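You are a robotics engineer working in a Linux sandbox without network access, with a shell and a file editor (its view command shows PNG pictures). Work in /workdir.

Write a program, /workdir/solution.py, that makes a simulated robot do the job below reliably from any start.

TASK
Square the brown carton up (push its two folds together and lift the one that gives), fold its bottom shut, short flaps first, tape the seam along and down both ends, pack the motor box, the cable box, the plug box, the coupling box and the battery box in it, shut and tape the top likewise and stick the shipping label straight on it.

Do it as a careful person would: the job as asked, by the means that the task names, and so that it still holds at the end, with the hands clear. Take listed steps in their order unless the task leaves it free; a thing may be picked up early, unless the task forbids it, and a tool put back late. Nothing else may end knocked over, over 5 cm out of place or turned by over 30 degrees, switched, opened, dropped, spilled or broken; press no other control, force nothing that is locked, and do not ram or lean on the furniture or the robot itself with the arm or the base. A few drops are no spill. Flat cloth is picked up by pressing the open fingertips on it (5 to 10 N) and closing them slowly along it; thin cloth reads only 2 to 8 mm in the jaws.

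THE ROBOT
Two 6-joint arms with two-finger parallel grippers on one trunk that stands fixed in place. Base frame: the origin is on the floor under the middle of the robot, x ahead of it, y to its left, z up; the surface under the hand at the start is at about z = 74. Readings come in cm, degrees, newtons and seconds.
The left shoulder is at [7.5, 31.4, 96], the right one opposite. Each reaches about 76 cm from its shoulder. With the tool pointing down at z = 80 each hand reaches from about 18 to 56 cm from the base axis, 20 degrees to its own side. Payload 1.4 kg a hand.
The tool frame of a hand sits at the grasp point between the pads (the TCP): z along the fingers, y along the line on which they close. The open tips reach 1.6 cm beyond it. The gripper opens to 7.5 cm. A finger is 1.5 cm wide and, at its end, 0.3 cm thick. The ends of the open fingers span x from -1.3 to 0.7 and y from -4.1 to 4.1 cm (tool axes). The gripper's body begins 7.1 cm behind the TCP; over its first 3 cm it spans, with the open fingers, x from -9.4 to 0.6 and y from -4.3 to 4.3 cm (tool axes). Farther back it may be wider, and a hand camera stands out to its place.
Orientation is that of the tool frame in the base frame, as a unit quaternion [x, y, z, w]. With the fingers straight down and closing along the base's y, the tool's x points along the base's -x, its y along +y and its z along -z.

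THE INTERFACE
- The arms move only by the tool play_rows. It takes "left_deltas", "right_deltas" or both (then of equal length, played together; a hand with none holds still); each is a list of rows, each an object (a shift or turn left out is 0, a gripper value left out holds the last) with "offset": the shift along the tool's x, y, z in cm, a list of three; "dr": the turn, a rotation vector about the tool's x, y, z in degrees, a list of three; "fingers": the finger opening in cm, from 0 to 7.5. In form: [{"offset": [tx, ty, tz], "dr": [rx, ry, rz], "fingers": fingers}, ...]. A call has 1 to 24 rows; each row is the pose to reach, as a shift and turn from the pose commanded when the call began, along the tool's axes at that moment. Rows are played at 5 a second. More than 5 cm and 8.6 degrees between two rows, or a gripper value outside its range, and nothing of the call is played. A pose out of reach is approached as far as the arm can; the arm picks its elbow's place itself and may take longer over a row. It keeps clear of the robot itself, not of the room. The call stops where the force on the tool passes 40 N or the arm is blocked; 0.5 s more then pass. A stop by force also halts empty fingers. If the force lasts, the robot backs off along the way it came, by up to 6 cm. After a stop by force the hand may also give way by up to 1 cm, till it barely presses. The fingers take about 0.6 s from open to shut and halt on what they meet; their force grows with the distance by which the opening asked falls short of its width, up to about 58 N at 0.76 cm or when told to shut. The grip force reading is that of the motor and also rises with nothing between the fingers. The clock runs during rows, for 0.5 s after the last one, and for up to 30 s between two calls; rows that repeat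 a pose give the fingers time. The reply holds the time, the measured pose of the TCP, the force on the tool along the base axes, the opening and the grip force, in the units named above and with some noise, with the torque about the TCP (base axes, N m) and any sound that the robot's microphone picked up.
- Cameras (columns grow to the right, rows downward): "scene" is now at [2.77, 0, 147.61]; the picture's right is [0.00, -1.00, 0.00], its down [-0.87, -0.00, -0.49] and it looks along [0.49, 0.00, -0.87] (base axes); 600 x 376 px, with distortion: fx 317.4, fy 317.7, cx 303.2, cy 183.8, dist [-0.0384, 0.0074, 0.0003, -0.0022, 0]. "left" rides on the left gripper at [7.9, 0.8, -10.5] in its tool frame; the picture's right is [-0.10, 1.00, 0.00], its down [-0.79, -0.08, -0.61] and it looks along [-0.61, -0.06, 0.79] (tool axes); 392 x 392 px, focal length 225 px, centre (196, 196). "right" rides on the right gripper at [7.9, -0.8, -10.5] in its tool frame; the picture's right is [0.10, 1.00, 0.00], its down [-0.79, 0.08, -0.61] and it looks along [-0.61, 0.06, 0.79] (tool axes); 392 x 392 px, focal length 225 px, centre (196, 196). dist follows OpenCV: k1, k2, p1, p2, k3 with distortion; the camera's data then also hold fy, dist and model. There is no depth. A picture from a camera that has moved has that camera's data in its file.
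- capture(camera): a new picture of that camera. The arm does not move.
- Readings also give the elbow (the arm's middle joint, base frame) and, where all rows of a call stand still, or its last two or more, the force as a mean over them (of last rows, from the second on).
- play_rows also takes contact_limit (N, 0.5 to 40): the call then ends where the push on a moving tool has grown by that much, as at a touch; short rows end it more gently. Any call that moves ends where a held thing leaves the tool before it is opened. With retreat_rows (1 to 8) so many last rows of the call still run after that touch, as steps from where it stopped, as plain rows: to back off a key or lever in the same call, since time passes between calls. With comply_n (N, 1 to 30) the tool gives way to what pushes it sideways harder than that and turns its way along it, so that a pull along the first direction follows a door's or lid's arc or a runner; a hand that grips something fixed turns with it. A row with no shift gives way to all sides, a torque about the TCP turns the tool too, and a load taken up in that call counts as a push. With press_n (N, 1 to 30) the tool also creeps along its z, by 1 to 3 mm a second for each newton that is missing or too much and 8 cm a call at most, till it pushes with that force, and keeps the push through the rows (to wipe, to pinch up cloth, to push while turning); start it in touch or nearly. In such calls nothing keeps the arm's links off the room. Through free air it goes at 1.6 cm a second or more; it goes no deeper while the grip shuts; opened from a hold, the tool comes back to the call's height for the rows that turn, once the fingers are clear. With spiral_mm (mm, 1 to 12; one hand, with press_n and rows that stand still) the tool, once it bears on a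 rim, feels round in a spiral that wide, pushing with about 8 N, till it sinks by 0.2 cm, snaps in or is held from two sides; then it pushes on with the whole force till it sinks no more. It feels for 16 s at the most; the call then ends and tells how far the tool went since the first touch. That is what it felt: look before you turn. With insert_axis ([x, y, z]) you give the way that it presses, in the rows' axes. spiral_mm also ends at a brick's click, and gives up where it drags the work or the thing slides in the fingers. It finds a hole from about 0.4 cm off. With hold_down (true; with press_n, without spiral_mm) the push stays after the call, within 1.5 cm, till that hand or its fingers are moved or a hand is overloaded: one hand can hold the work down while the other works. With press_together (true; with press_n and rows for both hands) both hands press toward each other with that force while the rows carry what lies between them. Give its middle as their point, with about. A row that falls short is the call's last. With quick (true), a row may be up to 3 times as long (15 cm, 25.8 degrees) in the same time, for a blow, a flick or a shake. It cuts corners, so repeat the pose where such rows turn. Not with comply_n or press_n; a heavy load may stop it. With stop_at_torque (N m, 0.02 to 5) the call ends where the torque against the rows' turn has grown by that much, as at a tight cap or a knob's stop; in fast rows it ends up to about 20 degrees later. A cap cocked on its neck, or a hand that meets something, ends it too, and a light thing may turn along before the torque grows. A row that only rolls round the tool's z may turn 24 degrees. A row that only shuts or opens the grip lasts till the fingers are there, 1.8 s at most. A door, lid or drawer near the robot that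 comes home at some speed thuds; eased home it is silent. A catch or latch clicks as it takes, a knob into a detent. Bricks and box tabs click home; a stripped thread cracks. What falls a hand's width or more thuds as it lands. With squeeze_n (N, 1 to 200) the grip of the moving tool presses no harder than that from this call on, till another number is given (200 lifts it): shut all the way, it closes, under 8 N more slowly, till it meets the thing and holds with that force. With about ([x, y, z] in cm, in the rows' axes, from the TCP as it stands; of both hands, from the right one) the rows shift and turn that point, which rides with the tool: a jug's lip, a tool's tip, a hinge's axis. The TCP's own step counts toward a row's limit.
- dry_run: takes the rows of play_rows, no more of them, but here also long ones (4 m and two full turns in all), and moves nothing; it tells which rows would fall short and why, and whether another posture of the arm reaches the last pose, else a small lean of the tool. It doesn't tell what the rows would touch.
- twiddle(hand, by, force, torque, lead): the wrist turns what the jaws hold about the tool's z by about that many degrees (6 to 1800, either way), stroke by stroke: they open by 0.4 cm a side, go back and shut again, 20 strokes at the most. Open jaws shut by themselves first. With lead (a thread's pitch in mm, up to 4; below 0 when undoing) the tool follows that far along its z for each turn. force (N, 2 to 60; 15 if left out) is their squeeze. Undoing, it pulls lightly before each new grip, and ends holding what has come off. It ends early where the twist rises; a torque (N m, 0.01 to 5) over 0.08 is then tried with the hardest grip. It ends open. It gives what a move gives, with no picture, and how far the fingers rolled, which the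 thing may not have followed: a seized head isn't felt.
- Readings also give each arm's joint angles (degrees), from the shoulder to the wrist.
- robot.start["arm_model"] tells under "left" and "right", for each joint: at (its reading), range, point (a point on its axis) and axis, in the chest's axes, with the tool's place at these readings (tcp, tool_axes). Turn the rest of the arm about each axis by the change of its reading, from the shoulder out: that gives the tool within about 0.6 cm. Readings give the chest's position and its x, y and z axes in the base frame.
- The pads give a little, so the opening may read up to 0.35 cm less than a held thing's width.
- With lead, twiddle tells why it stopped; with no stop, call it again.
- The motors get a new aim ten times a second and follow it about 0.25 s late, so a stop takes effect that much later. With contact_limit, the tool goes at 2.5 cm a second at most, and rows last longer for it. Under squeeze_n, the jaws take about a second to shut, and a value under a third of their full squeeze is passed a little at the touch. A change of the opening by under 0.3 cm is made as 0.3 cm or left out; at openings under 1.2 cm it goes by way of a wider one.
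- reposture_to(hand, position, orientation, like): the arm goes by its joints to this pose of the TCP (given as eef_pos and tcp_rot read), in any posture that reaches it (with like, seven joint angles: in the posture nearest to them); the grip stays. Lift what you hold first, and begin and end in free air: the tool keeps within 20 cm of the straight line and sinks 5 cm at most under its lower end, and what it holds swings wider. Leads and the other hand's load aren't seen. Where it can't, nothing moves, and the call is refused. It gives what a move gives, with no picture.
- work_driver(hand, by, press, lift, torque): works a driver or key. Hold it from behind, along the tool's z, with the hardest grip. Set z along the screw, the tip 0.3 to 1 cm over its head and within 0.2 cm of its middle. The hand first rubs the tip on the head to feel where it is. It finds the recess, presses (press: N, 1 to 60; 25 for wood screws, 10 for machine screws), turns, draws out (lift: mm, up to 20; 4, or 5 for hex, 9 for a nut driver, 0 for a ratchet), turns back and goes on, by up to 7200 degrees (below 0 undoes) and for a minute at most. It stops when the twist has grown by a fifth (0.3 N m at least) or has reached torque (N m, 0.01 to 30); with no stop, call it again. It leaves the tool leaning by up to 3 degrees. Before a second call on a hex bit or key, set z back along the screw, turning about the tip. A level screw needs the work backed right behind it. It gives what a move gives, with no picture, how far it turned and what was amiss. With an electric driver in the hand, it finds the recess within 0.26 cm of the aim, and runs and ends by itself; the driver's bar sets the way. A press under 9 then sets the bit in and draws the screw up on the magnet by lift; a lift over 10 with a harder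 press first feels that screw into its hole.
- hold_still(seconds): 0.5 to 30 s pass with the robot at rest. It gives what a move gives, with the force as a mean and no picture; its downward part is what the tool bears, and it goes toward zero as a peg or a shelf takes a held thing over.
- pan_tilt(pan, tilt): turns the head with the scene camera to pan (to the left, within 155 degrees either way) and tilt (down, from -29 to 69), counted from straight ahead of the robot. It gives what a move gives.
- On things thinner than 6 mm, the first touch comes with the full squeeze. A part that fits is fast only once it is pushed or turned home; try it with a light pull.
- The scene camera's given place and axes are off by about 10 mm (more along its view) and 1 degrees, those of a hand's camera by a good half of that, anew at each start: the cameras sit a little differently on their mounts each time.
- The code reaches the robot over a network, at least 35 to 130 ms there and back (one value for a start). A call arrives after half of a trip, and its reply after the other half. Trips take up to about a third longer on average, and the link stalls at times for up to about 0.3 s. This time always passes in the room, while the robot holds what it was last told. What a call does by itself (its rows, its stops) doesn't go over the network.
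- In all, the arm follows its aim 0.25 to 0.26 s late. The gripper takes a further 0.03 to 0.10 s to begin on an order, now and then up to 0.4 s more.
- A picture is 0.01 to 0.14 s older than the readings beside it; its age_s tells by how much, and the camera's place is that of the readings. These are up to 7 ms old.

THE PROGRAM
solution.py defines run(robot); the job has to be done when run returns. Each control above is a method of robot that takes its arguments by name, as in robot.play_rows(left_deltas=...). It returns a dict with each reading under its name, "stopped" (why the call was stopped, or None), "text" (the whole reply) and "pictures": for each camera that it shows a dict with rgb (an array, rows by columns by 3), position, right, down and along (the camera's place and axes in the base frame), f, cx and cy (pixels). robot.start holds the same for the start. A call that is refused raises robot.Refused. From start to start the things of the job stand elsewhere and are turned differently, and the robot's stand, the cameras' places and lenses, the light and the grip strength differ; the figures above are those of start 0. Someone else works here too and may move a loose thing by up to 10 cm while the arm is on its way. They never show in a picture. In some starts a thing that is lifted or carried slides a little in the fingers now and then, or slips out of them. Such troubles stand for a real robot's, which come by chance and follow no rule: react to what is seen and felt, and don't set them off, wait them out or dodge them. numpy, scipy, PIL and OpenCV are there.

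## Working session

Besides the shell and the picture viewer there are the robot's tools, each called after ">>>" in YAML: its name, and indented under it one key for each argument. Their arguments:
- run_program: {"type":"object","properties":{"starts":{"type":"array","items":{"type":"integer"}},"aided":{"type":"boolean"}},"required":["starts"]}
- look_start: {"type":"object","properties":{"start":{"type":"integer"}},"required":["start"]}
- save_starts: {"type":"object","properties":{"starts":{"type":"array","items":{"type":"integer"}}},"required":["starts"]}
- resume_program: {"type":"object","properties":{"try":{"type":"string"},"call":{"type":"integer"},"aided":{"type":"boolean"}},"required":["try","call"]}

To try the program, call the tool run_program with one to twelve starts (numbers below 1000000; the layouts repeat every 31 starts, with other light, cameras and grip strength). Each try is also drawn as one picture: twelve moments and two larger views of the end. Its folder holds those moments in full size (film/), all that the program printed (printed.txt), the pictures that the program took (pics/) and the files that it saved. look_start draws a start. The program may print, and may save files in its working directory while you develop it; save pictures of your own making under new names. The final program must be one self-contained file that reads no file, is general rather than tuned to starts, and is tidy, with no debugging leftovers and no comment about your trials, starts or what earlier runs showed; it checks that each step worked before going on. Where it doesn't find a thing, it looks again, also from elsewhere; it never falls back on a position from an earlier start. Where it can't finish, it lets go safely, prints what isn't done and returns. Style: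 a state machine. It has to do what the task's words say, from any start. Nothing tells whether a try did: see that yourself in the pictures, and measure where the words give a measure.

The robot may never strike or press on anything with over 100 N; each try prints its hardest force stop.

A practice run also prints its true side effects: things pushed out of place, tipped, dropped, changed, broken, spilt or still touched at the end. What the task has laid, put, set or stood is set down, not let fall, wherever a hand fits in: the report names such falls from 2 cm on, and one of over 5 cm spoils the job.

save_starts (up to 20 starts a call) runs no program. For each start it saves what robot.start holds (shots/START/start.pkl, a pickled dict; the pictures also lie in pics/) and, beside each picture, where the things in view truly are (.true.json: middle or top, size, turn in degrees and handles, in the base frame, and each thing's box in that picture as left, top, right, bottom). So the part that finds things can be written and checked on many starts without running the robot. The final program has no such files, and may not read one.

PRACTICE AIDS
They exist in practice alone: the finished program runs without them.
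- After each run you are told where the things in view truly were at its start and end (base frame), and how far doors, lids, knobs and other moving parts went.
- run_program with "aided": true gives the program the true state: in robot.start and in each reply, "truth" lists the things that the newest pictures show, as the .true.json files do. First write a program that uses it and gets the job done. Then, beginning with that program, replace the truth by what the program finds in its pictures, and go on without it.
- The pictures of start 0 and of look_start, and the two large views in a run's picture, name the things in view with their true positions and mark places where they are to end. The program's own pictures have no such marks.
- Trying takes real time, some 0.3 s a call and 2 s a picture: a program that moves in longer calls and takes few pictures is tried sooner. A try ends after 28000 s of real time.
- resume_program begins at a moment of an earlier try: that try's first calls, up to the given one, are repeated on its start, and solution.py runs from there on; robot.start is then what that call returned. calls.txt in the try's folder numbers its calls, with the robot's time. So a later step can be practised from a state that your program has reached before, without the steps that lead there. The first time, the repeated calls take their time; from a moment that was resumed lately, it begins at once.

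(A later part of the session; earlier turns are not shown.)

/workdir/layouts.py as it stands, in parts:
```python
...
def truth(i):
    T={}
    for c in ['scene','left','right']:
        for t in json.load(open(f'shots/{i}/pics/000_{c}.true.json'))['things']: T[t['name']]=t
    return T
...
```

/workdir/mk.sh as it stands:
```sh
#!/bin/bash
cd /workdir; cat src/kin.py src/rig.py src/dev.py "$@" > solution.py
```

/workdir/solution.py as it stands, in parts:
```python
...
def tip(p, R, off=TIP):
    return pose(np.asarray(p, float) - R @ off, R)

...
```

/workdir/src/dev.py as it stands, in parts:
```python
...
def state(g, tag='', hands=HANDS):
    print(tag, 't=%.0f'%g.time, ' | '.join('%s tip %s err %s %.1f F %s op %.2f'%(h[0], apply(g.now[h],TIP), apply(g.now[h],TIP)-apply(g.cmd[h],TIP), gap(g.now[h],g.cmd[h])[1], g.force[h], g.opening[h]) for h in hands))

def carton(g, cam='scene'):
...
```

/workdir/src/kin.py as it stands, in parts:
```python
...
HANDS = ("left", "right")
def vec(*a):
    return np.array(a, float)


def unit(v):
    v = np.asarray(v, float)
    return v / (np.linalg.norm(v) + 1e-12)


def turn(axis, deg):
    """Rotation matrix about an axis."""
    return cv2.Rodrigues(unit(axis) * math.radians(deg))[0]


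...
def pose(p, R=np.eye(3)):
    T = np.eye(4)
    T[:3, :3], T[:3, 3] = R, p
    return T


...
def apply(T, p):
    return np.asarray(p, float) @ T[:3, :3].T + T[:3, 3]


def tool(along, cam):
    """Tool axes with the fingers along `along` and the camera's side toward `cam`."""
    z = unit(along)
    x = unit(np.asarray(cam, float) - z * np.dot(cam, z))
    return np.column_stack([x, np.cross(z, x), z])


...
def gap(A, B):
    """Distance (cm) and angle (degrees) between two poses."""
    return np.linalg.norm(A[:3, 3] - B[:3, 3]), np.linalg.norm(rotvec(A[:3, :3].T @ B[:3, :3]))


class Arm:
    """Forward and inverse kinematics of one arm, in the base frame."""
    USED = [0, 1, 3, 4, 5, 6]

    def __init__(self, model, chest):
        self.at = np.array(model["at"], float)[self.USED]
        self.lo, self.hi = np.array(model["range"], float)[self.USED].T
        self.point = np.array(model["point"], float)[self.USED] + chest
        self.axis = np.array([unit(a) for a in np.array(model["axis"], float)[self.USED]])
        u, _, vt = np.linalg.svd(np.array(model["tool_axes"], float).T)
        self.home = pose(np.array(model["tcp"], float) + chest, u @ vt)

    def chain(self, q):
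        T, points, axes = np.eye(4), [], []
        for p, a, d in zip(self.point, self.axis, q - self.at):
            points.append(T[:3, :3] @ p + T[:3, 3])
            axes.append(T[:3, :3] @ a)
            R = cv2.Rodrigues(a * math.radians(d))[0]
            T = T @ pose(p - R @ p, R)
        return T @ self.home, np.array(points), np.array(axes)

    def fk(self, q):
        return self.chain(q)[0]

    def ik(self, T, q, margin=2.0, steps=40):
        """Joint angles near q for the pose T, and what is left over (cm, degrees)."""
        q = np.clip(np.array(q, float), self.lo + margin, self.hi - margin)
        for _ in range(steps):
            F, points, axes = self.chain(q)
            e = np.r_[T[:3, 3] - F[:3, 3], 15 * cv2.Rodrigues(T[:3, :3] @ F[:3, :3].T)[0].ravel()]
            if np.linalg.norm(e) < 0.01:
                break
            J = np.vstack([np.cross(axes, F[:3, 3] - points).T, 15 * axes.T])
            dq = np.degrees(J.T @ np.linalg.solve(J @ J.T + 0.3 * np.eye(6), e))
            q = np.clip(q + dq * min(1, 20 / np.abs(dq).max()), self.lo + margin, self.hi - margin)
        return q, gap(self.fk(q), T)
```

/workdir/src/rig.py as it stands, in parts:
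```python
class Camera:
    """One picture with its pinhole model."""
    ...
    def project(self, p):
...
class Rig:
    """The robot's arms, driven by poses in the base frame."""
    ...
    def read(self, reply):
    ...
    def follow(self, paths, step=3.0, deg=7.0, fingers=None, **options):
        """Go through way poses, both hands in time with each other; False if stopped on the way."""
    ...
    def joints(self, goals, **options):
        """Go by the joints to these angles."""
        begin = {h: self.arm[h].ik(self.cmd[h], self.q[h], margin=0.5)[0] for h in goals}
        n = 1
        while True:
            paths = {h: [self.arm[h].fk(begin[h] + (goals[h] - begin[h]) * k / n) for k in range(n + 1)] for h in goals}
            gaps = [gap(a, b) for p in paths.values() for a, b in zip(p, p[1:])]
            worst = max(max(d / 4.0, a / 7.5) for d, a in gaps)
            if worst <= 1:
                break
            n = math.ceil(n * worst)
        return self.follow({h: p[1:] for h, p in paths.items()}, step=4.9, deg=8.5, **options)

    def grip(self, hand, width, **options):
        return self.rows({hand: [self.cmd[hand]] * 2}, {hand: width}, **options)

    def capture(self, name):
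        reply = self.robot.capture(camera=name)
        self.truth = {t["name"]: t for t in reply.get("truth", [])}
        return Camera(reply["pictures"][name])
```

>>> resume_program:
  try: "runs/006_start17"
  call: 28
  aided: true

```text
start 17: the program ran to its end; ended at 46 s after 22 calls; force stops 0; side effects: pk carton right is still touched; picture: runs/008_start17/film.png
truly, at the start (base frame, cm): brown carton middle [39.0, 8.5, 74.2], turned -90.0 degrees; motor box middle [26.4, 36.3, 76.1], turned -177.0 degrees; brown carton inside top [34.5, 8.5, 82.8], turned -90.0 degrees; cable box middle [61.4, 12.4, 75.8], turned 146.0 degrees; plug box middle [38.8, 33.5, 75.6], turned -85.0 degrees; coupling box middle [60.5, 40.1, 76.0], turned -95.0 degrees; battery box middle [65.4, 28.4, 75.3], turned -27.0 degrees; shipping label middle [64.5, -33.0, 81.5], turned -90.0 degrees; red tape gun middle [40.4, -35.6, 76.9], turned 10.0 degrees; brown carton left bottom flap middle [30.0, 12.0, 74.9], turned to 0.0 degrees (shut 90.0, open 0.0); brown carton left wall middle [39.0, 12.0, 74.9], turned to 2.0 degrees (shut 90.0, open 0.0); brown carton front bottom flap middle [29.6, 8.5, 74.2], turned to 0.0 degrees (shut 90.0, open 0.0); brown carton left top flap middle [48.0, 12.0, 74.9], turned to 0.0 degrees (shut 90.0, open 0.0); brown carton front top flap middle [48.4, 8.5, 74.2], turned to 0.0 degrees (shut 90.0, open 0.0); brown carton right bottom flap middle [30.0, -12.0, 74.5], turned to -0.0 degrees (shut 90.0, open 0.0); brown carton right wall middle [39.0, -12.0, 74.5], turned to 2.0 degrees (shut 90.0, open 0.0)
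truly, at the end (base frame, cm): brown carton middle [37.0, 1.7, 74.2], turned -89.0 degrees; motor box middle [26.4, 36.3, 76.1], turned -177.0 degrees; cable box middle [61.4, 12.4, 75.8], turned 146.0 degrees; plug box middle [36.8, 34.8, 75.6], turned -77.0 degrees; coupling box middle [60.5, 40.1, 76.0], turned -95.0 degrees; battery box middle [65.4, 28.4, 75.3], turned -27.0 degrees; brown carton left wall middle [36.8, 16.4, 82.4], turned to 107.0 degrees (shut 90.0, open 0.0); brown carton right wall middle [37.2, -8.0, 82.5], turned to 107.0 degrees (shut 90.0, open 0.0); brown carton left top flap middle [45.8, 16.5, 82.4], turned to 0.0 degrees (shut 90.0, open 0.0); brown carton right top flap middle [46.2, -7.8, 82.5], turned to -0.1 degrees (shut 90.0, open 0.0); brown carton left bottom flap middle [27.8, 16.2, 82.4], turned to 0.0 degrees (shut 90.0, open 0.0); brown carton back wall middle [36.9, 6.7, 90.8], turned to 73.0 degrees (shut 90.0, open 0.0); brown carton right bottom flap middle [28.2, -8.1, 82.5], turned to -0.1 degrees (shut 90.0, open 0.0); brown carton back top flap middle [46.3, 6.9, 90.8], turned to 0.1 degrees (shut 90.0, open 0.0); brown carton back bottom flap middle [27.6, 6.5, 90.8], turned to 0.1 degrees (shut 90.0, open 0.0); brown carton front bottom flap middle [27.7, 1.5, 74.2], turned to 0.9 degrees (shut 90.0, open 0.0)
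truly, parts that move: brown carton left bottom flap turns from 90 (shut) to 0 (open) degrees: 0 at the start, 0 to 0 on the way, 0 at the end; brown carton left wall turns from 90 (shut) to 0 (open) degrees: 2 at the start, 2 to 135 on the way, 107 at the end; brown carton front bottom flap turns from 90 (shut) to 0 (open) degrees: 0 at the start, 0 to 1 on the way, 0.9 at the end; brown carton left top flap turns from 90 (shut) to 0 (open) degrees: 0 at the start, 0 to 0 on the way, 0 at the end; brown carton front top flap turns from 90 (shut) to 0 (open) degrees: 0 at the start, 0 to 0.9 on the way, 0.9 at the end; brown carton right bottom flap turns from 90 (shut) to 0 (open) degrees: -0 at the start, -0.1 to -0 on the way, -0.1 at the end; brown carton right wall turns from 90 (shut) to 0 (open) degrees: 2 at the start, 2 to 135 on the way, 107 at the end; brown carton back wall turns from 90 (shut) to 0 (open) degrees: 112.8 at the start, 45 to 112.8 on the way, 73 at the end
3.0 F [-7.  -3.8  0.5] op 0.00
     front [37.5, 5.6, 75.8] yaw -89.0 tilt 7; rw=114 lw=114 rtf=-0 ltf=0 rbf=-0 lbf=0 bw=66 fbf=1 btf=0
105 t=26 l tip [38.18 17.79 77.05] err [-0.52 -2.21  3.65] 10.2 F [ 0.  -2.4 18.1] op 0.00 | r tip [39.04  2.17 89.76] err [0.34 1.67 2.72] 6.9 F [-7.1 -4.1 -0.5] op 0.00
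     front [37.4, 5.7, 75.8] yaw -89.0 tilt 8; lw=126 rw=126 ltf=0 lbf=0 rtf=-0 bw=54 rbf=-0 btf=0 bbf=0
120 t=27 l tip [38.18 17.79 77.06] err [-0.52 -2.21  3.66] 10.3 F [-0.8 -2.  19. ] op 0.00 | r tip [39.15  5.75 89.16] err [0.45 2.   3.47] 7.7 F [-7.2 -5.5  0. ] op 0.00
     front [37.5, 5.7, 75.8] yaw -89.0 tilt 8; in [33.0, 4.4, 84.4] yaw -89.0; lw=132 bw=48 rw=132 ltf=0 lbf=0 btf=0 rtf=-0 bbf=0
135 t=28 l tip [38.14 17.87 76.95] err [-0.56 -2.13  3.55] 10.0 F [ 0.1 -3.  18.5] op 0.00 | r tip [39.99  7.95 88.77] err [1.29 1.4  5.22] 7.8 F [-6.3 -8.8  4.8] op 0.00
     front [37.6, 5.7, 75.8] yaw -88.0 tilt 7; in [33.4, 4.5, 84.6] yaw -88.0; lw=135 bw=45 ltf=0 rw=135 btf=0 lbf=0 rtf=-0 bbf=0
120 t=30 l tip [38.1  17.81 77.04] err [-0.6  -2.19  3.64] 10.5 F [-0.6 -0.4 18.5] op 0.00 | r tip [39.39  6.   87.97] err [0.69 2.25 2.28] 4.8 F [5.1 4.3 1.5] op 0.00
     front [37.3, 3.5, 74.7] yaw -89.0 tilt 2; in [32.8, 3.0, 83.3] yaw -89.0; lw=133 ltf=0 bw=47 lbf=0 rw=133 btf=0 rtf=-0 bbf=0
105 t=31 l tip [38.13 17.84 75.2 ] err [-0.57 -2.16  1.8 ] 6.0 F [-1.9  2.5  7.5] op 0.00 | r tip [39.12  2.93 89.21] err [0.42 2.44 2.17] 5.0 F [6.  4.9 2.4] op 0.00
     front [37.1, 2.0, 74.2] yaw -89.0 tilt 0; lw=123 bw=57 ltf=0 rw=123 lbf=0 btf=0 rtf=-0 bbf=0 rbf=-0
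90 t=33 l tip [38.13 17.84 75.14] err [-0.57 -2.16  1.74] 5.7 F [0.2 0.7 9.9] op 0.00 | r tip [39.18 -0.85 88.77] err [0.48 2.15 1.27] 4.2 F [ 6.7  3.5 -0.9] op 0.00
     front [37.0, 1.8, 74.2] yaw -89.0 tilt 0; lw=124 rw=124 ltf=0 lbf=0 rtf=-0 bw=56 rbf=-0 btf=0 bbf=0
75 t=34 l tip [38.13 17.84 75.15] err [-0.57 -2.16  1.75] 5.7 F [0.8 1.1 9.9] op 0.00 | r tip [39.71 -3.15 89.9 ] err [1.01 3.35 2.86] 8.2 F [5.9 4.  2.5] op 0.00
     front [37.0, 1.8, 74.2] yaw -89.0 tilt 0; lw=115 rw=115 ltf=0 rtf=-0 lbf=0 bw=65 rbf=-0 btf=0 bbf=0
60 t=35 l tip [38.14 17.83 75.15] err [-0.56 -2.17  1.75] 5.7 F [ 1.   1.7 10. ] op 0.00 | r tip [39.76 -5.46 90.62] err [1.06 4.29 4.93] 12.5 F [5.3 4.5 8.3] op 0.00
     front [37.0, 1.8, 74.2] yaw -89.0 tilt 0; lw=107 rw=107 ltf=0 rtf=-0 lbf=0 bw=73 rbf=-0 btf=0 bbf=0
     front [37.0, 1.7, 74.2] yaw -89.0 tilt 0; lw=107 rw=107 ltf=0 rtf=-0 lbf=0 bw=73 rbf=-0 btf=0 bbf=0
```

```bash
cd /workdir; cat runs/008_start17/calls.txt | sed -n 27,42p; cat > exp/e5.py <<'EOF'
def run(robot):
    g = Rig(robot)
    state(g); carton(g)
    g.follow({'right':[pose(vec(0,-3,5))@g.cmd['right'],pose(vec(0,-15,10))@g.cmd['right']], 'left':[pose(vec(0,4,3))@g.cmd['left'],pose(vec(0,12,8))@g.cmd['left']]},step=1.5); state(g); carton(g)
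    for k in range(3):
        robot.hold_still(seconds=10); carton(g)
EOF
./mk.sh exp/e5.py
```

```text
27 19.1 s capture
28 20.7 s play_rows
29 22.3 s play_rows
30 22.3 s capture
31 24.1 s play_rows
32 24.1 s capture
33 25.5 s play_rows
34 25.5 s capture
35 26.9 s play_rows
36 26.9 s capture
37 28.3 s play_rows
38 28.3 s capture
39 29.8 s play_rows
40 29.8 s capture
41 31.2 s play_rows
42 31.2 s capture
```

>>> resume_program:
  try: "runs/008_start17"
  call: 39
  aided: true

```text
start 17: the program ran to its end; ended at 65 s after 9 calls; force stops 0; side effects: none; picture: runs/009_start17/film.png
truly, at the start (base frame, cm): brown carton middle [39.0, 8.5, 74.2], turned -90.0 degrees; motor box middle [26.4, 36.3, 76.1], turned -177.0 degrees; brown carton inside top [34.5, 8.5, 82.8], turned -90.0 degrees; cable box middle [61.4, 12.4, 75.8], turned 146.0 degrees; plug box middle [38.8, 33.5, 75.6], turned -85.0 degrees; coupling box middle [60.5, 40.1, 76.0], turned -95.0 degrees; battery box middle [65.4, 28.4, 75.3], turned -27.0 degrees; shipping label middle [64.5, -33.0, 81.5], turned -90.0 degrees; red tape gun middle [40.4, -35.6, 76.9], turned 10.0 degrees; brown carton left bottom flap middle [30.0, 12.0, 74.9], turned to 0.0 degrees (shut 90.0, open 0.0); brown carton left wall middle [39.0, 12.0, 74.9], turned to 2.0 degrees (shut 90.0, open 0.0); brown carton front bottom flap middle [29.6, 8.5, 74.2], turned to 0.0 degrees (shut 90.0, open 0.0); brown carton left top flap middle [48.0, 12.0, 74.9], turned to 0.0 degrees (shut 90.0, open 0.0); brown carton front top flap middle [48.4, 8.5, 74.2], turned to 0.0 degrees (shut 90.0, open 0.0); brown carton right bottom flap middle [30.0, -12.0, 74.5], turned to -0.0 degrees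 (shut 90.0, open 0.0); brown carton right wall middle [39.0, -12.0, 74.5], turned to 2.0 degrees (shut 90.0, open 0.0)
truly, at the end (base frame, cm): brown carton middle [37.2, 2.6, 74.2], turned -89.0 degrees; motor box middle [26.4, 36.3, 76.1], turned -177.0 degrees; cable box middle [61.4, 12.4, 75.8], turned 146.0 degrees; plug box middle [36.3, 38.4, 75.6], turned -65.0 degrees; coupling box middle [60.5, 40.1, 76.0], turned -95.0 degrees; battery box middle [65.4, 28.4, 75.3], turned -27.0 degrees; shipping label middle [64.5, -33.0, 81.5], turned -90.0 degrees; brown carton back wall middle [37.3, -0.1, 91.3], turned to 99.0 degrees (shut 90.0, open 0.0); brown carton back top flap middle [46.7, 0.2, 91.3], turned to 0.1 degrees (shut 90.0, open 0.0); brown carton right wall middle [37.6, -10.9, 82.7], turned to 81.0 degrees (shut 90.0, open 0.0); brown carton back bottom flap middle [27.9, -0.3, 91.3], turned to 0.1 degrees (shut 90.0, open 0.0); brown carton right top flap middle [46.6, -10.7, 82.7], turned to -0.1 degrees (shut 90.0, open 0.0); brown carton left wall middle [37.0, 13.4, 82.8], turned to 81.0 degrees (shut 90.0, open 0.0); brown carton right bottom flap middle [28.6, -11.2, 82.7], turned to -0.1 degrees (shut 90.0, open 0.0); brown carton left top flap middle [46.0, 13.6, 82.8], turned to 0.0 degrees (shut 90.0, open 0.0); brown carton left bottom flap middle [28.0, 13.2, 82.8], turned to 0.0 degrees (shut 90.0, open 0.0)
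truly, parts that move: brown carton left bottom flap turns from 90 (shut) to 0 (open) degrees: 0 at the start, 0 to 0 on the way, 0 at the end; brown carton left wall turns from 90 (shut) to 0 (open) degrees: 2 at the start, 2 to 135 on the way, 81 at the end; brown carton front bottom flap turns from 90 (shut) to 0 (open) degrees: 0 at the start, 0 to 1 on the way, 0.9 at the end; brown carton left top flap turns from 90 (shut) to 0 (open) degrees: 0 at the start, 0 to 0 on the way, 0 at the end; brown carton front top flap turns from 90 (shut) to 0 (open) degrees: 0 at the start, 0 to 0.9 on the way, 0.9 at the end; brown carton right bottom flap turns from 90 (shut) to 0 (open) degrees: -0 at the start, -0.1 to -0 on the way, -0.1 at the end; brown carton right wall turns from 90 (shut) to 0 (open) degrees: 2 at the start, 2 to 135 on the way, 81 at the end; brown carton back wall turns from 90 (shut) to 0 (open) degrees: 112.8 at the start, 45 to 112.8 on the way, 99 at the end
 t=30 l tip [38.1  17.79 77.04] err [0. 0. 0.] 0.0 F [ 0.  -0.6 17.3] op 0.00 | r tip [39.4   5.97 87.98] err [0. 0. 0.] 0.0 F [5.6 4.  0.8] op 0.00
     front [37.3, 3.5, 74.7] yaw -89.0 tilt 2; in [32.8, 3.0, 83.3] yaw -89.0; lw=133 ltf=0 bw=47 lbf=0 rw=133 btf=0 rtf=-0 bbf=0
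 t=33 l tip [37.47 29.65 81.16] err [-0.63 -0.13 -3.88] 10.2 F [-5.2 -4.3  2. ] op 0.00 | r tip [39.82 -9.29 96.99] err [ 0.43 -0.25 -0.99] 1.4 F [4.8 2.3 0.2] op 0.00
     front [37.2, 2.6, 74.2] yaw -89.0 tilt 0; bw=99 btf=0 rw=81 bbf=0 lw=81 rbf=-0 ltf=0 lbf=0 fbf=1
     front [37.2, 2.6, 74.2] yaw -89.0 tilt 0; bw=99 btf=0 rw=81 bbf=0 lw=81 rbf=-0 ltf=0 lbf=0 fbf=1
     front [37.2, 2.6, 74.2] yaw -89.0 tilt 0; bw=99 btf=0 rw=81 bbf=0 lw=81 rbf=-0 ltf=0 lbf=0 fbf=1
     front [37.2, 2.6, 74.2] yaw -89.0 tilt 0; bw=99 btf=0 rw=81 bbf=0 lw=81 rbf=-0 ltf=0 lbf=0 fbf=1
```

```bash
cd /workdir
cat > tools.py <<'EOF'
import json, numpy as np, cv2, pickle, glob
exec(open('/workdir/src/kin.py').read()); exec(open('/workdir/src/rig.py').read())
np.set_printoptions(precision=2, suppress=True, linewidth=160)
def load(png):
    d=json.load(open(png[:-4]+'.json')); d['rgb']=cv2.imread(png)[...,::-1]; return Camera(d)
def rect(cam,F,u0,u1,v0,v1,S,grid=1):
    vv,uu=np.mgrid[v1:v0:-1/S,u0:u1:1/S]
    uv=cam.project(apply(F,np.stack([uu,vv,0*uu],-1))).astype(np.float32)
    im=cv2.remap(np.ascontiguousarray(cam.rgb[...,::-1]),uv[...,0],uv[...,1],cv2.INTER_CUBIC)
    if grid:
        for u in np.arange(np.ceil(u0),u1,grid):
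            for v in np.arange(np.ceil(v0),v1,grid):
                cv2.circle(im,(int((u-u0)*S),int((v1-v)*S)),2 if u%5==0 and v%5==0 else 1,(0,255,255) if u%5==0 and v%5==0 else (255,0,0),-1)
    return im
EOF
python3 -c "
from tools import *
ims=[]
c=load('runs/004_start1/pics/006_right.png')
for z in (79.4,74.3):
    ims.append(rect(c,pose(vec(41.1,-34.1,z),turn(Z,-6)),-20,20,-9,9,35))
cv2.imwrite('view/a.png',np.vstack(ims))
"
```

```text
(no output)
```

View /workdir/view/a.png

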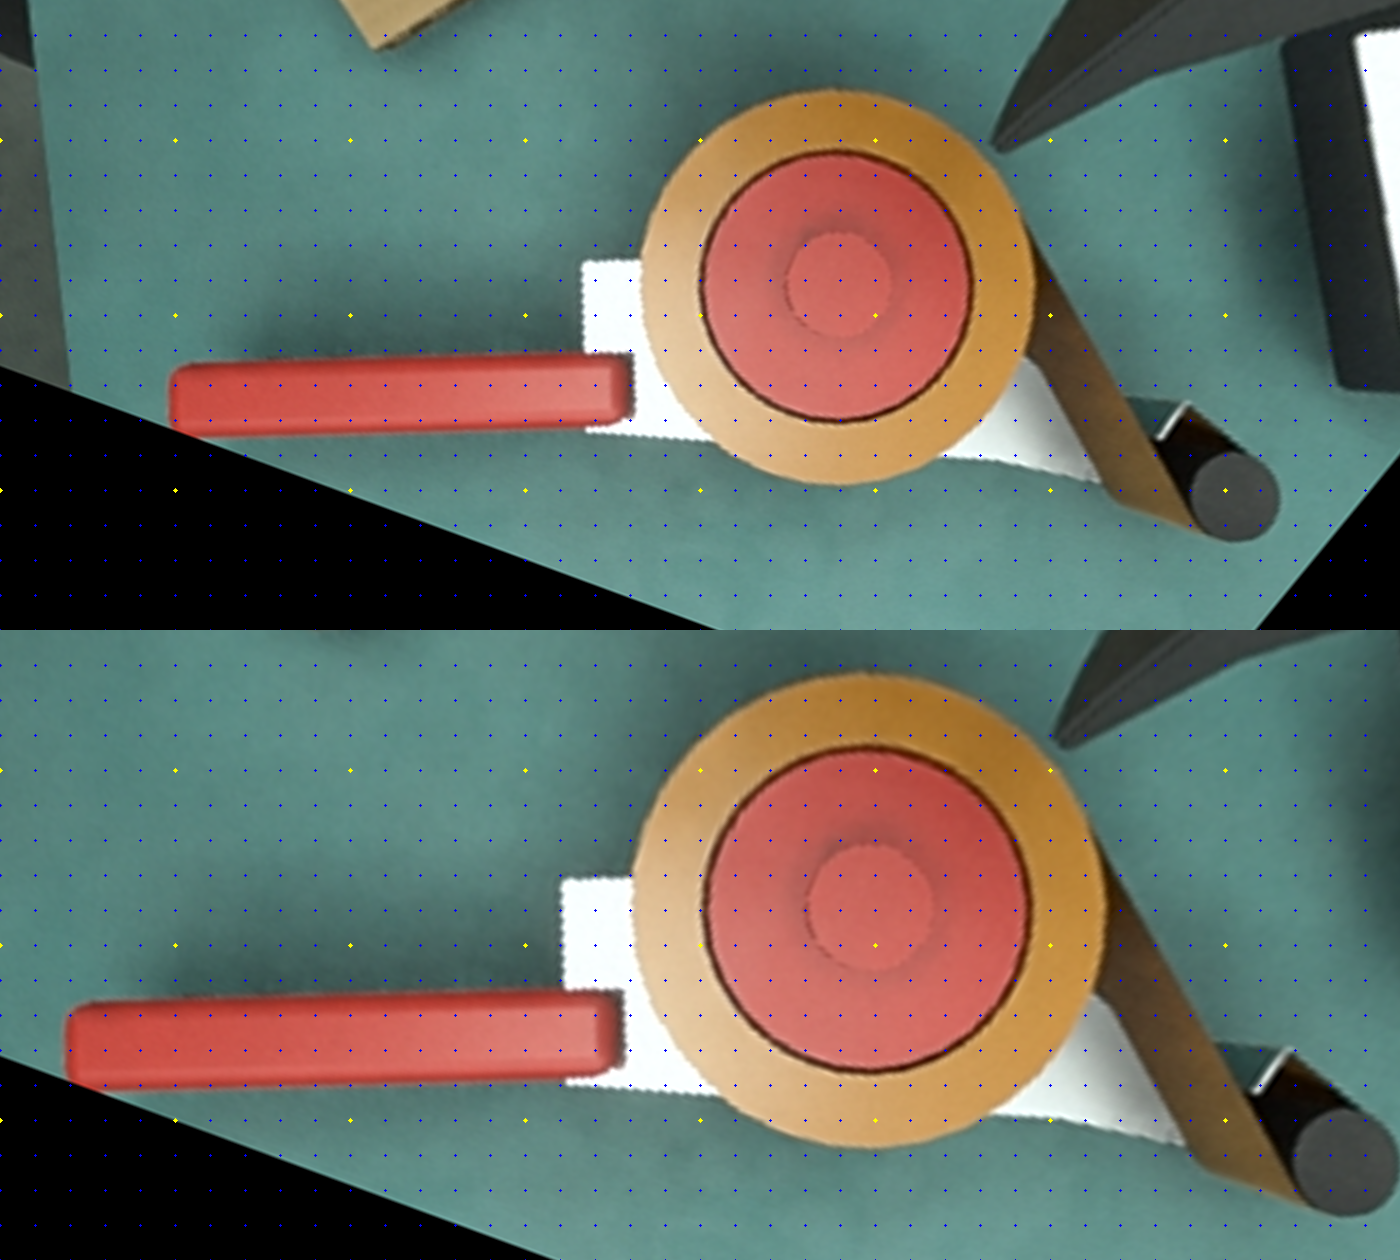

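```bash
cd /workdir
cat > search1.py <<'EOF'
from tools import *
import itertools
st=pickle.load(open('shots/0/start.pkl','rb'))
A={h:Arm(st['arm_model'][h],np.array(st['chest position'])) for h in HANDS}
def grasp(b,u=-7,flip=False):
    b=math.radians(b); z=vec(math.cos(b),0,-math.sin(b))
    R=tool(z,vec(-1,0,-1e-3) if not flip else X)
    return pose(vec(u,-1.6,0)+z*0.6,R)
ROLLER=vec(14.1,-5,0)
def gunpose(p,s,gam):
    g=math.radians(gam); u=math.cos(g)*s-math.sin(g)*Z; v=-math.sin(g)*s-math.cos(g)*Z
    R=np.column_stack([u,v,np.cross(u,v)]); return pose(p-R@ROLLER,R)
def margin(arm,T,seeds):
    best=(-99,None)
    for q0 in seeds:
        q,(d,a)=arm.ik(T,q0,margin=-25)
        if d<0.1 and a<1:
            m=min((q-arm.lo).min(),(arm.hi-q).min(),q[2]-25)
            if m>best[0]: best=(m,q)
    return best
if __name__=='__main__':
  res=[]
  for b,phi,cx,cy in itertools.product((30,45,60,75,90),(45,60,75,90,105),(40,46),(0,-8)):
    s=vec(-math.sin(math.radians(phi)),math.cos(math.radians(phi)),0); G=grasp(b)
    out=[]
    for top in (93,84.5):
        c=vec(cx,cy,top); ms=[]
        for ds,dz,gam in ((-13.3,-4,95),(-12,1.3,110),(0,1.3,125),(12,1.3,145),(13.3,-5,150),(13.3,-5,120)):
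            m,q=margin(A['right'],gunpose(c+s*ds+Z*dz,s,gam)@G,[[10,20,70,50,50,90],[10,20,70,50,50,-90]])
            ms.append(m)
        out.append(ms)
    res.append((min(map(min,out)),b,phi,cx,cy,np.round(out).astype(int).tolist()))
  for r in sorted(res,reverse=True)[:25]: print(r[1:])
EOF
time python3 search1.py
```

```text
(60, 90, 40, 0, [[-1, 0, -4, -7, -5, -18], [-1, 0, -4, -7, -8, -18]])
(60, 75, 46, -8, [[-4, -3, -7, -8, -6, -21], [-4, -3, -7, -8, -6, -21]])
(90, 105, 46, 0, [[-99, -99, -99, -7, -2, -99], [-99, -99, -99, -7, -99, -99]])
(90, 105, 46, -8, [[-99, -99, -99, -99, -22, -99], [-99, -99, -99, -22, -3, -24]])
(90, 105, 40, 0, [[-99, -99, -99, -7, -4, -99], [-99, -99, -99, -7, -99, -99]])
(90, 105, 40, -8, [[-99, -99, -99, -99, -16, -99], [-99, -99, -99, -15, 9, -15]])
(90, 90, 46, 0, [[-99, -99, -99, -7, -2, -99], [-99, -99, -99, -7, -99, -99]])
(90, 90, 46, -8, [[-99, -99, -99, -7, -4, -99], [-99, -99, -99, -7, -99, -99]])
(90, 90, 40, 0, [[-99, -99, -99, -7, -2, -99], [-99, -99, -99, -7, -99, -99]])
(90, 90, 40, -8, [[-99, -99, -99, -7, -12, -99], [-99, -99, -99, -12, -99, -99]])
(90, 75, 46, 0, [[-99, -99, -99, -7, -2, -99], [-99, -99, -99, -7, -23, -99]])
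(90, 75, 46, -8, [[-99, -99, -99, -7, -2, -99], [-99, -99, -99, -7, -99, -99]])
(90, 75, 40, 0, [[-99, -99, -99, -7, -2, -99], [-99, -99, -99, -7, -99, -99]])
(90, 75, 40, -8, [[-99, -99, -99, -7, -6, -99], [-99, -99, -99, -7, -99, -99]])
(90, 60, 46, 0, [[-99, -99, -99, -7, -2, -99], [-99, -99, -99, -7, -7, -99]])
(90, 60, 46, -8, [[-99, -99, -99, -7, -2, -99], [-99, -99, -99, -7, -24, -99]])
(90, 60, 40, 0, [[-99, -99, -99, -7, -2, -99], [-99, -99, -99, -7, -10, -99]])
(90, 60, 40, -8, [[-99, -99, -99, -7, -2, -99], [-99, -99, -99, -7, -99, -99]])
(90, 45, 46, 0, [[-99, -99, -99, -7, -2, -99], [-99, -99, -99, -7, -2, -99]])
(90, 45, 46, -8, [[-99, -99, -99, -7, -2, -99], [-99, -99, -99, -7, -7, -99]])
(90, 45, 40, 0, [[-99, -99, -99, -7, -2, -99], [-99, -99, -99, -7, -2, -99]])
(90, 45, 40, -8, [[-99, -99, -99, -7, -2, -99], [-99, -99, -99, -7, -10, -99]])
(75, 105, 46, 0, [[-99, -99, 15, 18, 6, 15], [-99, -11, 15, 11, -1, 15]])
(75, 105, 46, -8, [[-99, -99, 9, -8, 3, 5], [-99, -99, 10, 9, 9, 12]])
(75, 105, 40, 0, [[-99, 14, 12, 10, -2, 4], [-99, 14, 12, 0, -99, 4]])
real	0m15.806s
user	0m15.771s
sys	0m0.076s
```

```bash
cd /workdir; python3 - <<'EOF'
s=open('src/kin.py').read()
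s=s[:s.index('class Arm:')]+'''class Arm:
    """Closed-form kinematics of one arm, measured from the robot's own arm model.

    Angles: base yaw, shoulder, elbow, wrist pitch, wrist yaw, wrist roll."""
    USED = [0, 1, 3, 4, 5, 6]

    def __init__(self, model, chest):
        at, point, axis = (np.array(model[k], float)[self.USED] for k in ("at", "point", "axis"))
        self.lo, self.hi = np.array(model["range"], float)[self.USED].T
        self.sign = np.sign(axis[0, 2])
        self.base = vec(*point[0, :2], point[1, 2]) + chest
        self.offset = np.linalg.norm((point[1] - point[0])[:2])
        self.upper = np.linalg.norm(point[2] - point[1])
        self.fore = np.linalg.norm(point[3] - point[2])
        self.bend = math.degrees(math.acos((point[2] - point[1]) @ (point[3] - point[2]) / self.upper / self.fore)) - at[2]
        link = np.cross(axis[3], axis[4]) * self.sign
        self.neck = abs((point[4] - point[3]) @ link)
        wrist = point[4] - axis[4] * ((point[4] - point[3]) @ axis[4])
        self.wrist = np.array(model["tool_axes"], float) @ (wrist - model["tcp"])

    def joints(self, q):
        """Places of the shoulder, the elbow, the wrist's pitch joint and its centre."""
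        yaw = math.radians(self.sign * q[0])
        out = vec(math.cos(yaw), math.sin(yaw), 0)
        points = [self.base + out * self.offset]
        for length, deg in ((self.upper, q[1]), (self.fore, q[1] + q[2] + self.bend), (self.neck, q[1] + q[2] + q[3])):
            points.append(points[-1] + length * (math.sin(math.radians(deg)) * out + math.cos(math.radians(deg)) * Z))
        return np.array(points)

    def fk(self, q):
        R = (turn(Z, self.sign * q[0]) @ turn(Y, q[1] + q[2] + q[3])
             @ turn(X, self.sign * (q[4] - 90)) @ turn(Z, self.sign * q[5]))
        return pose(self.joints(q)[3] - R @ self.wrist, R)

    def ik(self, T):
        """Joint angles for the pose T and their least distance to a limit (degrees; below 0 out of reach)."""
        R = T[:3, :3]
        w = T[:3, 3] + R @ self.wrist - self.base
        yaw = math.atan2(w[1], w[0])
        c, s = math.cos(yaw), math.sin(yaw)
        M = np.array([[c, s, 0], [-s, c, 0], [0, 0, 1]]) @ R
        pitch = math.atan2(M[0, 2], M[2, 2])
        if pitch < -0.5:
            pitch += 2 * math.pi
        swing = -math.asin(max(-1.0, min(1.0, M[1, 2])))
        roll = math.atan2(M[1, 0], M[1, 1])
        r = math.hypot(w[0], w[1]) - self.offset - self.neck * math.sin(pitch)
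        h = w[2] - self.neck * math.cos(pitch)
        cos = (r * r + h * h - self.upper ** 2 - self.fore ** 2) / (2 * self.upper * self.fore)
        elbow = math.acos(max(-1.0, min(1.0, cos)))
        shoulder = math.atan2(r, h) - math.atan2(self.fore * math.sin(elbow), self.upper + self.fore * math.cos(elbow))
        q = np.degrees([self.sign * yaw, shoulder, elbow, pitch - shoulder - elbow, self.sign * swing, self.sign * roll])
        q += (0, 0, -self.bend, self.bend, 90, 0)
        stretch = math.degrees(elbow) - 12 if cos <= 1 else -12 - 200 * (cos - 1)
        return q, min((q - self.lo).min(), (self.hi - q).min(), stretch)
'''
open('src/kin.py','w').write(s)
s=open('src/rig.py').read()
s=s.replace("self.arm[h].ik(self.cmd[h], self.q[h], margin=0.5)[0]","self.arm[h].ik(self.cmd[h])[0]")
open('src/rig.py','w').write(s)
EOF
python3 -c "
from tools import *
for i in (0,1,5,17):
  st=pickle.load(open(f'shots/{i}/start.pkl','rb'))
  for h in HANDS:
    A=Arm(st['arm_model'][h],np.array(st['chest position']))
    T=pose(st[h+'_eef_pos'],Rot.from_quat(st[h+'_tcp_rot']).as_matrix()); q=np.array(st['arm_model'][h]['at'])[Arm.USED]
    print(h,A.sign,A.offset,A.upper,A.fore,A.bend,A.neck,A.wrist,gap(A.fk(q),T),A.ik(T)[0]-q)
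st=pickle.load(open(f'shots/1/start.pkl','rb'))
for h,q,p,r in (('left',[36.8, 16.8, 126.2, -52.6, 126.6, -89.2],[51.92, 12.39, 105.07],[0.501, 0.503, 0.495, 0.502]),('right',[14.4, 36.9, 42.2, 74.5, 21.2, -40.8],[45.95, -4.84, 111.67],[-0.486, 0.653, 0.493, 0.308])):
    A=Arm(st['arm_model'][h],np.array(st['chest position'])); T=pose(p,Rot.from_quat(r).as_matrix())
    print(gap(A.fk(q),T),A.ik(T))
"
```

```text
left -1.0 1.9958456854175883 26.40509609904876 25.22851759418298 -13.759277021396116 7.407695031200001 [ -4.4    0.   -16.62] (np.float64(0.03276540008519265), np.float64(0.06374098079512798)) [ 0.02 -0.04  0.04  0.   -0.06  0.03]
right 1.0 1.9997249810911506 26.40322896919996 25.221960669226334 -13.74195225953639 7.3958561959999995 [ -4.39  -0.01 -16.63] (np.float64(0.029245985305235225), np.float64(0.05305822893834413)) [-0.02 -0.09  0.11 -0.05 -0.01 -0.05]
left -1.0 2.000624902374255 26.395357546356518 25.226139221054023 -13.78132731902113 7.4012045015 [ -4.4   -0.   -16.63] (np.float64(0.025523043087103188), np.float64(0.034875548897153025)) [ 0.04  0.06 -0.07  0.02  0.03  0.04]
right 1.0 1.9948433522459847 26.408004468342547 25.215546791612514 -13.779405351518676 7.407122267499999 [ -4.41  -0.01 -16.62] (np.float64(0.03187947644551533), np.float64(0.1219261166203746)) [ 0.05  0.04 -0.05 -0.03  0.09 -0.03]
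left -1.0 2.003521899056758 26.399291657163833 25.223528698419656 -13.749170758170294 7.3947252063999995 [ -4.4   -0.   -16.63] (np.float64(0.02987918972230405), np.float64(0.0500314833170984)) [ 0.01  0.07 -0.12  0.08  0.02  0.04]
right 1.0 1.997248106770913 26.405488065930538 25.22390929257398 -13.761836408212247 7.402634968799998 [ -4.4    0.   -16.63] (np.float64(0.03873687653415185), np.float64(0.0981262023447716)) [-0.07  0.08 -0.1   0.1  -0.02 -0.12]
left -1.0 1.9957204213015414 26.40359445227108 25.217186599618923 -13.75932537685648 7.3976139342 [ -4.4   -0.   -16.63] (np.float64(0.02287576702750824), np.float64(0.0777026048403859)) [ 0.01 -0.03  0.06 -0.08 -0.04 -0.04]
right 1.0 1.9985995096567002 26.404033782738576 25.218733116475143 -13.748467009762749 7.391762038199999 [ -4.4   -0.01 -16.64] (np.float64(0.0188817413535141), np.float64(0.03742082852501549)) [-0.04  0.03 -0.02  0.03 -0.01 -0.04]
(np.float64(0.06818640683781706), np.float64(0.12698104609316954)) (array([ 36.8 ,  16.84, 126.24, -52.58, 126.52, -89.19]), np.float64(28.812241086312596))
(np.float64(0.08308225196519668), np.float64(0.17344417569328224)) (array([ 14.39,  37.15,  41.92,  74.71,  21.21, -40.81]), np.float64(13.287225518879453))
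```

```bash
cd /workdir; cat > search1.py <<'EOF'
from tools import *
import itertools
st=pickle.load(open('shots/0/start.pkl','rb'))
A={h:Arm(st['arm_model'][h],np.array(st['chest position'])) for h in HANDS}
def grasp(b,u=-7,flip=False):
    R=turn(Y,90-b).T@tool(-Z,X if flip else -X)
    return pose(vec(u,-1.6,0)+R[:,2]*0.6,R)
ROLLER=vec(14.1,-5,0)
def gunpose(p,s,gam):
    g=math.radians(gam); u=math.cos(g)*s-math.sin(g)*Z; v=-math.sin(g)*s-math.cos(g)*Z
    R=np.column_stack([u,v,np.cross(u,v)]); return pose(p-R@ROLLER,R)
if __name__=='__main__':
 print(grasp(45))
 for flip in (False,True):
  res=[]
  for b,phi,cx,cy in itertools.product((30,45,60,75,90,105),range(-30,121,15),(36,40,44,48),(8,0,-8)):
    s=vec(-math.sin(math.radians(phi)),math.cos(math.radians(phi)),0); G=grasp(b,flip=flip)
    out=[];qs=[]
    for top in (93,84.5):
        c=vec(cx,cy,top); ms=[]
        for ds,dz,gam in ((-13.3,-4,95),(-12,1.3,110),(0,1.3,125),(12,1.3,145),(13.3,-5,150),(13.3,-5,120)):
            q,m=A['right'].ik(gunpose(c+s*ds+Z*dz,s,gam)@G)
            ms.append(m);qs.append(q)
        out.append(ms)
    res.append((min(map(min,out)),b,phi,cx,cy,np.round(out).astype(int).tolist(),qs))
  res.sort(key=lambda r:-r[0])
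  for r in res[:10]: print(flip,r[1:-1])
  print(np.array(res[0][-1]).round())
EOF
time python3 search1.py
```

```text
[[-0.71  0.    0.71 -6.58]
 [ 0.    1.    0.   -1.6 ]
 [-0.71  0.   -0.71 -0.42]
 [ 0.    0.    0.    1.  ]]
False (60, 90, 40, 0, [[-1, 0, -4, -7, -5, -18], [-1, 0, -4, -7, -8, -18]])
False (60, 90, 36, -8, [[13, 12, 6, -14, -20, -12], [13, 12, 6, -14, -20, -12]])
False (60, 75, 48, -8, [[-22, -3, -6, -6, -4, -19], [-4, -3, -6, -6, -4, -19]])
False (60, 75, 44, -8, [[-4, -3, -8, -11, -9, -23], [-4, -3, -8, -11, -9, -23]])
False (60, 90, 36, 0, [[-3, -2, -7, -12, -11, -24], [-3, -2, -7, -12, -11, -24]])
False (60, 75, 48, 0, [[-18, -12, -13, -9, -6, -26], [-15, -12, -13, -9, -6, -26]])
False (75, 90, 44, 8, [[-26, -19, -14, -4, 0, -23], [-26, -19, -14, -4, -6, -23]])
False (75, 75, 48, -8, [[-19, -14, -12, -4, 0, -22], [-19, -14, -12, -4, -26, -22]])
False (60, 90, 40, 8, [[-26, -10, -11, -8, -5, -24], [-12, -10, -11, -8, -5, -24]])
False (45, 75, 44, -8, [[-21, 0, -8, -24, -26, -27], [1, 0, -8, -24, -26, -27]])
[[ 16.  54.  27.  69.  35. 119.]
 [ 19.  25.  69.  43.  40. 118.]
 [ 32. -16. 121.  15.  54. 122.]
 [ 77. -49. 152.   5. 102. 125.]
 [ 88. -45. 170. -19. 114. 123.]
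 [ 52. -37. 146.   9.  70. 136.]
 [ 16.  48.  59.  44.  35. 119.]
 [ 19.  24.  88.  24.  40. 118.]
 [ 32. -12. 138.  -6.  54. 122.]
 [ 77. -43. 170. -21. 102. 125.]
 [ 88.   6. 183. -83. 114. 123.]
 [ 52. -29. 163. -16.  70. 136.]]
True (75, 60, 44, 8, [[45, 51, 72, 48, 44, 64], [54, 67, 62, 48, 40, 59]])
True (75, 60, 40, 8, [[56, 61, 73, 43, 39, 59], [56, 70, 57, 43, 39, 58]])
True (75, 45, 48, 0, [[59, 61, 71, 41, 37, 57], [59, 70, 60, 41, 37, 57]])
True (90, 30, 48, 0, [[57, 66, 63, 43, 40, 50], [37, 48, 44, 43, 39, 39]])
True (90, 45, 48, 8, [[61, 67, 65, 53, 49, 56], [44, 51, 46, 45, 36, 40]])
True (90, 45, 36, 8, [[53, 59, 59, 39, 37, 46], [35, 45, 43, 39, 35, 37]])
True (90, 30, 44, 0, [[52, 59, 57, 38, 36, 45], [35, 44, 43, 38, 36, 38]])
True (90, 45, 44, 8, [[58, 68, 63, 49, 46, 55], [40, 49, 45, 44, 35, 38]])
True (90, 45, 40, 8, [[57, 66, 63, 44, 42, 51], [37, 48, 43, 44, 35, 37]])
True (75, 60, 36, 8, [[58, 69, 68, 37, 34, 53], [58, 62, 54, 37, 34, 53]])
[[ 23.  29.  71.   8.  56. -16.]
 [ 33.  18.  77.  10.  69. -26.]
 [ 60.   7.  98.  -2.  99. -34.]
 [ 88.  19.  97. -15. 130. -49.]
 [ 92.  29. 104. -32. 134. -54.]
 [ 77.  11. 103. -11. 114. -25.]
 [ 23.  31.  88. -10.  56. -16.]
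 [ 33.  18.  96.  -9.  69. -26.]
 [ 60.  10. 113. -21.  99. -34.]
 [ 88.  26. 108. -33. 130. -49.]
 [ 92.  40. 108. -48. 134. -54.]
 [ 77.  18. 116. -29. 114. -25.]]
real	0m1.579s
user	0m1.650s
sys	0m0.099s
```

```bash
cd /workdir
cat > src/dev.py <<'EOF'
import pickle, sys, time, os, glob
np.set_printoptions(precision=2, suppress=True, linewidth=160)
CAM = {"left": (vec(7.9, 0.8, -10.5)), "right": vec(7.9, -0.8, -10.5)}
_read, _init = Rig.read, Rig.__init__
LOG = []
def _key(g):
    return (g.time, tuple(g.reply['left_eef_pos']), tuple(g.reply['right_eef_pos']))
def _log(g, kind):
    rec = dict(key=_key(g), kind=kind, cmd=dict(g.cmd), now=dict(g.now), q=dict(g.q), F=dict(g.force), M=dict(g.torque), stopped=g.reply['stopped'], extra={k: getattr(g, k) for k in getattr(g, 'KEEP', ())})
    with open('log.pkl', 'ab') as f: pickle.dump(rec, f)
def records(path):
    out = []
    with open(path, 'rb') as f:
        while True:
            try: out.append(pickle.load(f))
            except EOFError: return out
_rows = Rig.rows
def rows(g, *a, **k):
    ok = _rows(g, *a, **k); _log(g, 'rows'); return ok
Rig.rows = rows
def init(g, robot):
    _init(g, robot)
    if g.time > 0:
        for p in sorted(glob.glob('../*/log.pkl'))[::-1]:
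            hit = [r for r in records(p) if isinstance(r, dict) and r['key'] == _key(g)]
            if hit:
                g.cmd = hit[0]['cmd']; g.__dict__.update(hit[0]['extra']); _log(g, 'resume'); return
        print('NO CMD RECORD')
Rig.__init__ = init

def look_pose(rig, hand, target, along, dist, up=16, low=79):
    best = None
    along = unit(along)
    ref = unit(np.cross(along, Z + 0.01 * X))
    for a in range(0, 360, 10):
        R = tool(along, turn(along, a) @ ref) @ turn(Y, up)
        T = pose(np.asarray(target) - along * dist - R @ CAM[hand], R)
        q, m = rig.arm[hand].ik(T)
        if m > 4 and T[2, 3] > low:
            cost = abs(q[5]) + abs(q[4] - 90) - 2 * min(T[2, 3], 90)
            if best is None or cost < best[0]:
                best = (cost, q, T)
    return best and best[1:]

TIP = vec(-0.3, 0, 1.6)
def tip(p, R, off=TIP):
    return pose(np.asarray(p, float) - R @ off, R)

def solve(g, hand, T):
    q, m = g.arm[hand].ik(T)
    if m < 1:
        print('unreachable', hand, T[:3,3], m, q); raise SystemExit
    return q

def goto(g, **T):
    return g.joints({h: solve(g,h,t) for h,t in T.items()})

def settle(g, h, T, n=2):
    for k in range(n):
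        a = g.arm[h]
        g.follow({h: [a.fk(a.ik(g.cmd[h])[0] + a.ik(T)[0] - a.ik(g.now[h])[0])]})

def state(g, tag='', hands=HANDS):
    print(tag, 't=%.0f'%g.time, ' | '.join('%s tip %s err %s %.1f F %s op %.2f'%(h[0], apply(g.now[h],TIP).round(1), (apply(g.now[h],TIP)-apply(g.cmd[h],TIP)).round(1), gap(g.now[h],g.cmd[h])[1], g.force[h].round(), g.opening[h]) for h in hands))

def carton(g, cam='scene'):
    c=g.capture(cam); T=g.truth
    s=''
    for n,t in T.items():
        if n=='brown carton': s+=' front %s yaw %s tilt %s;'%(t['centre'],t['yaw'],t['tilt'])
        elif n=='brown carton inside': s+=' in %s yaw %s;'%(t['top'],t['yaw'])
        elif n.startswith('brown carton'): s+=' %s=%.0f'%(''.join(w[0] for w in n.split()[2:]),t['now'])
    print('   ',s)
    return c

def grasp(b,u=-7,flip=False,deep=0.6):
    R=turn(Y,90-b).T@tool(-Z,X if flip else -X)
    return pose(vec(u,-1.6,0)+R[:,2]*deep,R)
ROLLER=vec(14.1,-5,0)
def gunpose(p,s,gam):
    g=math.radians(gam); u=math.cos(g)*s-math.sin(g)*Z; v=-math.sin(g)*s-math.cos(g)*Z
    R=np.column_stack([u,v,np.cross(u,v)]); return pose(p-R@ROLLER,R)
def up(T,z): return pose(vec(0,0,z))@T
def gun(g,cam='scene'):
    g.capture(cam); t=g.truth.get('red tape gun'); print('   gun',t and {k:t[k] for k in ('centre','yaw','tilt','handles')}, [ (n,x) for n,x in g.truth.items() if 'tape' in n and 'gun' not in n])
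    return t and pose(t['centre'],turn(Z,t['yaw']))
EOF
cat > exp/e6.py <<'EOF'
def run(robot):
    g = Rig(robot)
    G0=gun(g); h='right'
    T=G0@grasp(90,-6.5)
    goto(g,right=up(T,10)); settle(g,h,up(T,10),1); g.follow({h:[T]}); settle(g,h,T); state(g,'at',[h]); g.capture(h)
    g.grip(h,0); state(g,'shut',[h]); print(g.reply['text'])
    g.follow({h:[up(g.cmd[h],5)]},step=1); state(g,'lift',[h]); gun(g); g.capture(h)
    G1=pose(vec(38,-40,76.9),turn(Z,55)); T=G1@grasp(90,-6.5)
    g.follow({h:[up(T,4),T]},step=1.5); state(g,'down',[h]); g.grip(h,7.5); g.follow({h:[up(T,10)]})
    goto(g,right=up(G1@grasp(75,-6,True),10))
    G1=gun(g); T=G1@grasp(75,-6,True,0.9)
    g.follow({h:[up(T,5)]}); settle(g,h,up(T,5),1); g.follow({h:[T]}); settle(g,h,T); state(g,'at',[h]); g.capture(h)
    g.grip(h,0); state(g,'shut',[h]); g.capture(h)
    g.follow({h:[up(g.cmd[h],10)]},step=1); state(g,'lift',[h]); gun(g); g.capture(h)
    s=vec(-math.sin(1.1),math.cos(1.1),0)
    P=gunpose(vec(48,-8,84),s,125)@grasp(75,-6,True,0.9)
    print(g.arm[h].ik(P))
    g.follow({h:[up(g.cmd[h],6)]})
    goto(g,right=up(P,6)); g.follow({h:[P]}); state(g,'over',[h]); settle(g,h,P);  state(g,'over',[h]); gun(g); g.capture(h)
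    r=look_pose(g,'left',vec(46,-4,77),vec(0.1,-1,-0.5),28); print(r[0])
    g.joints({'left':r[0]}); g.capture('left')
EOF
./mk.sh exp/e6.py
```

```text
(no output)
```

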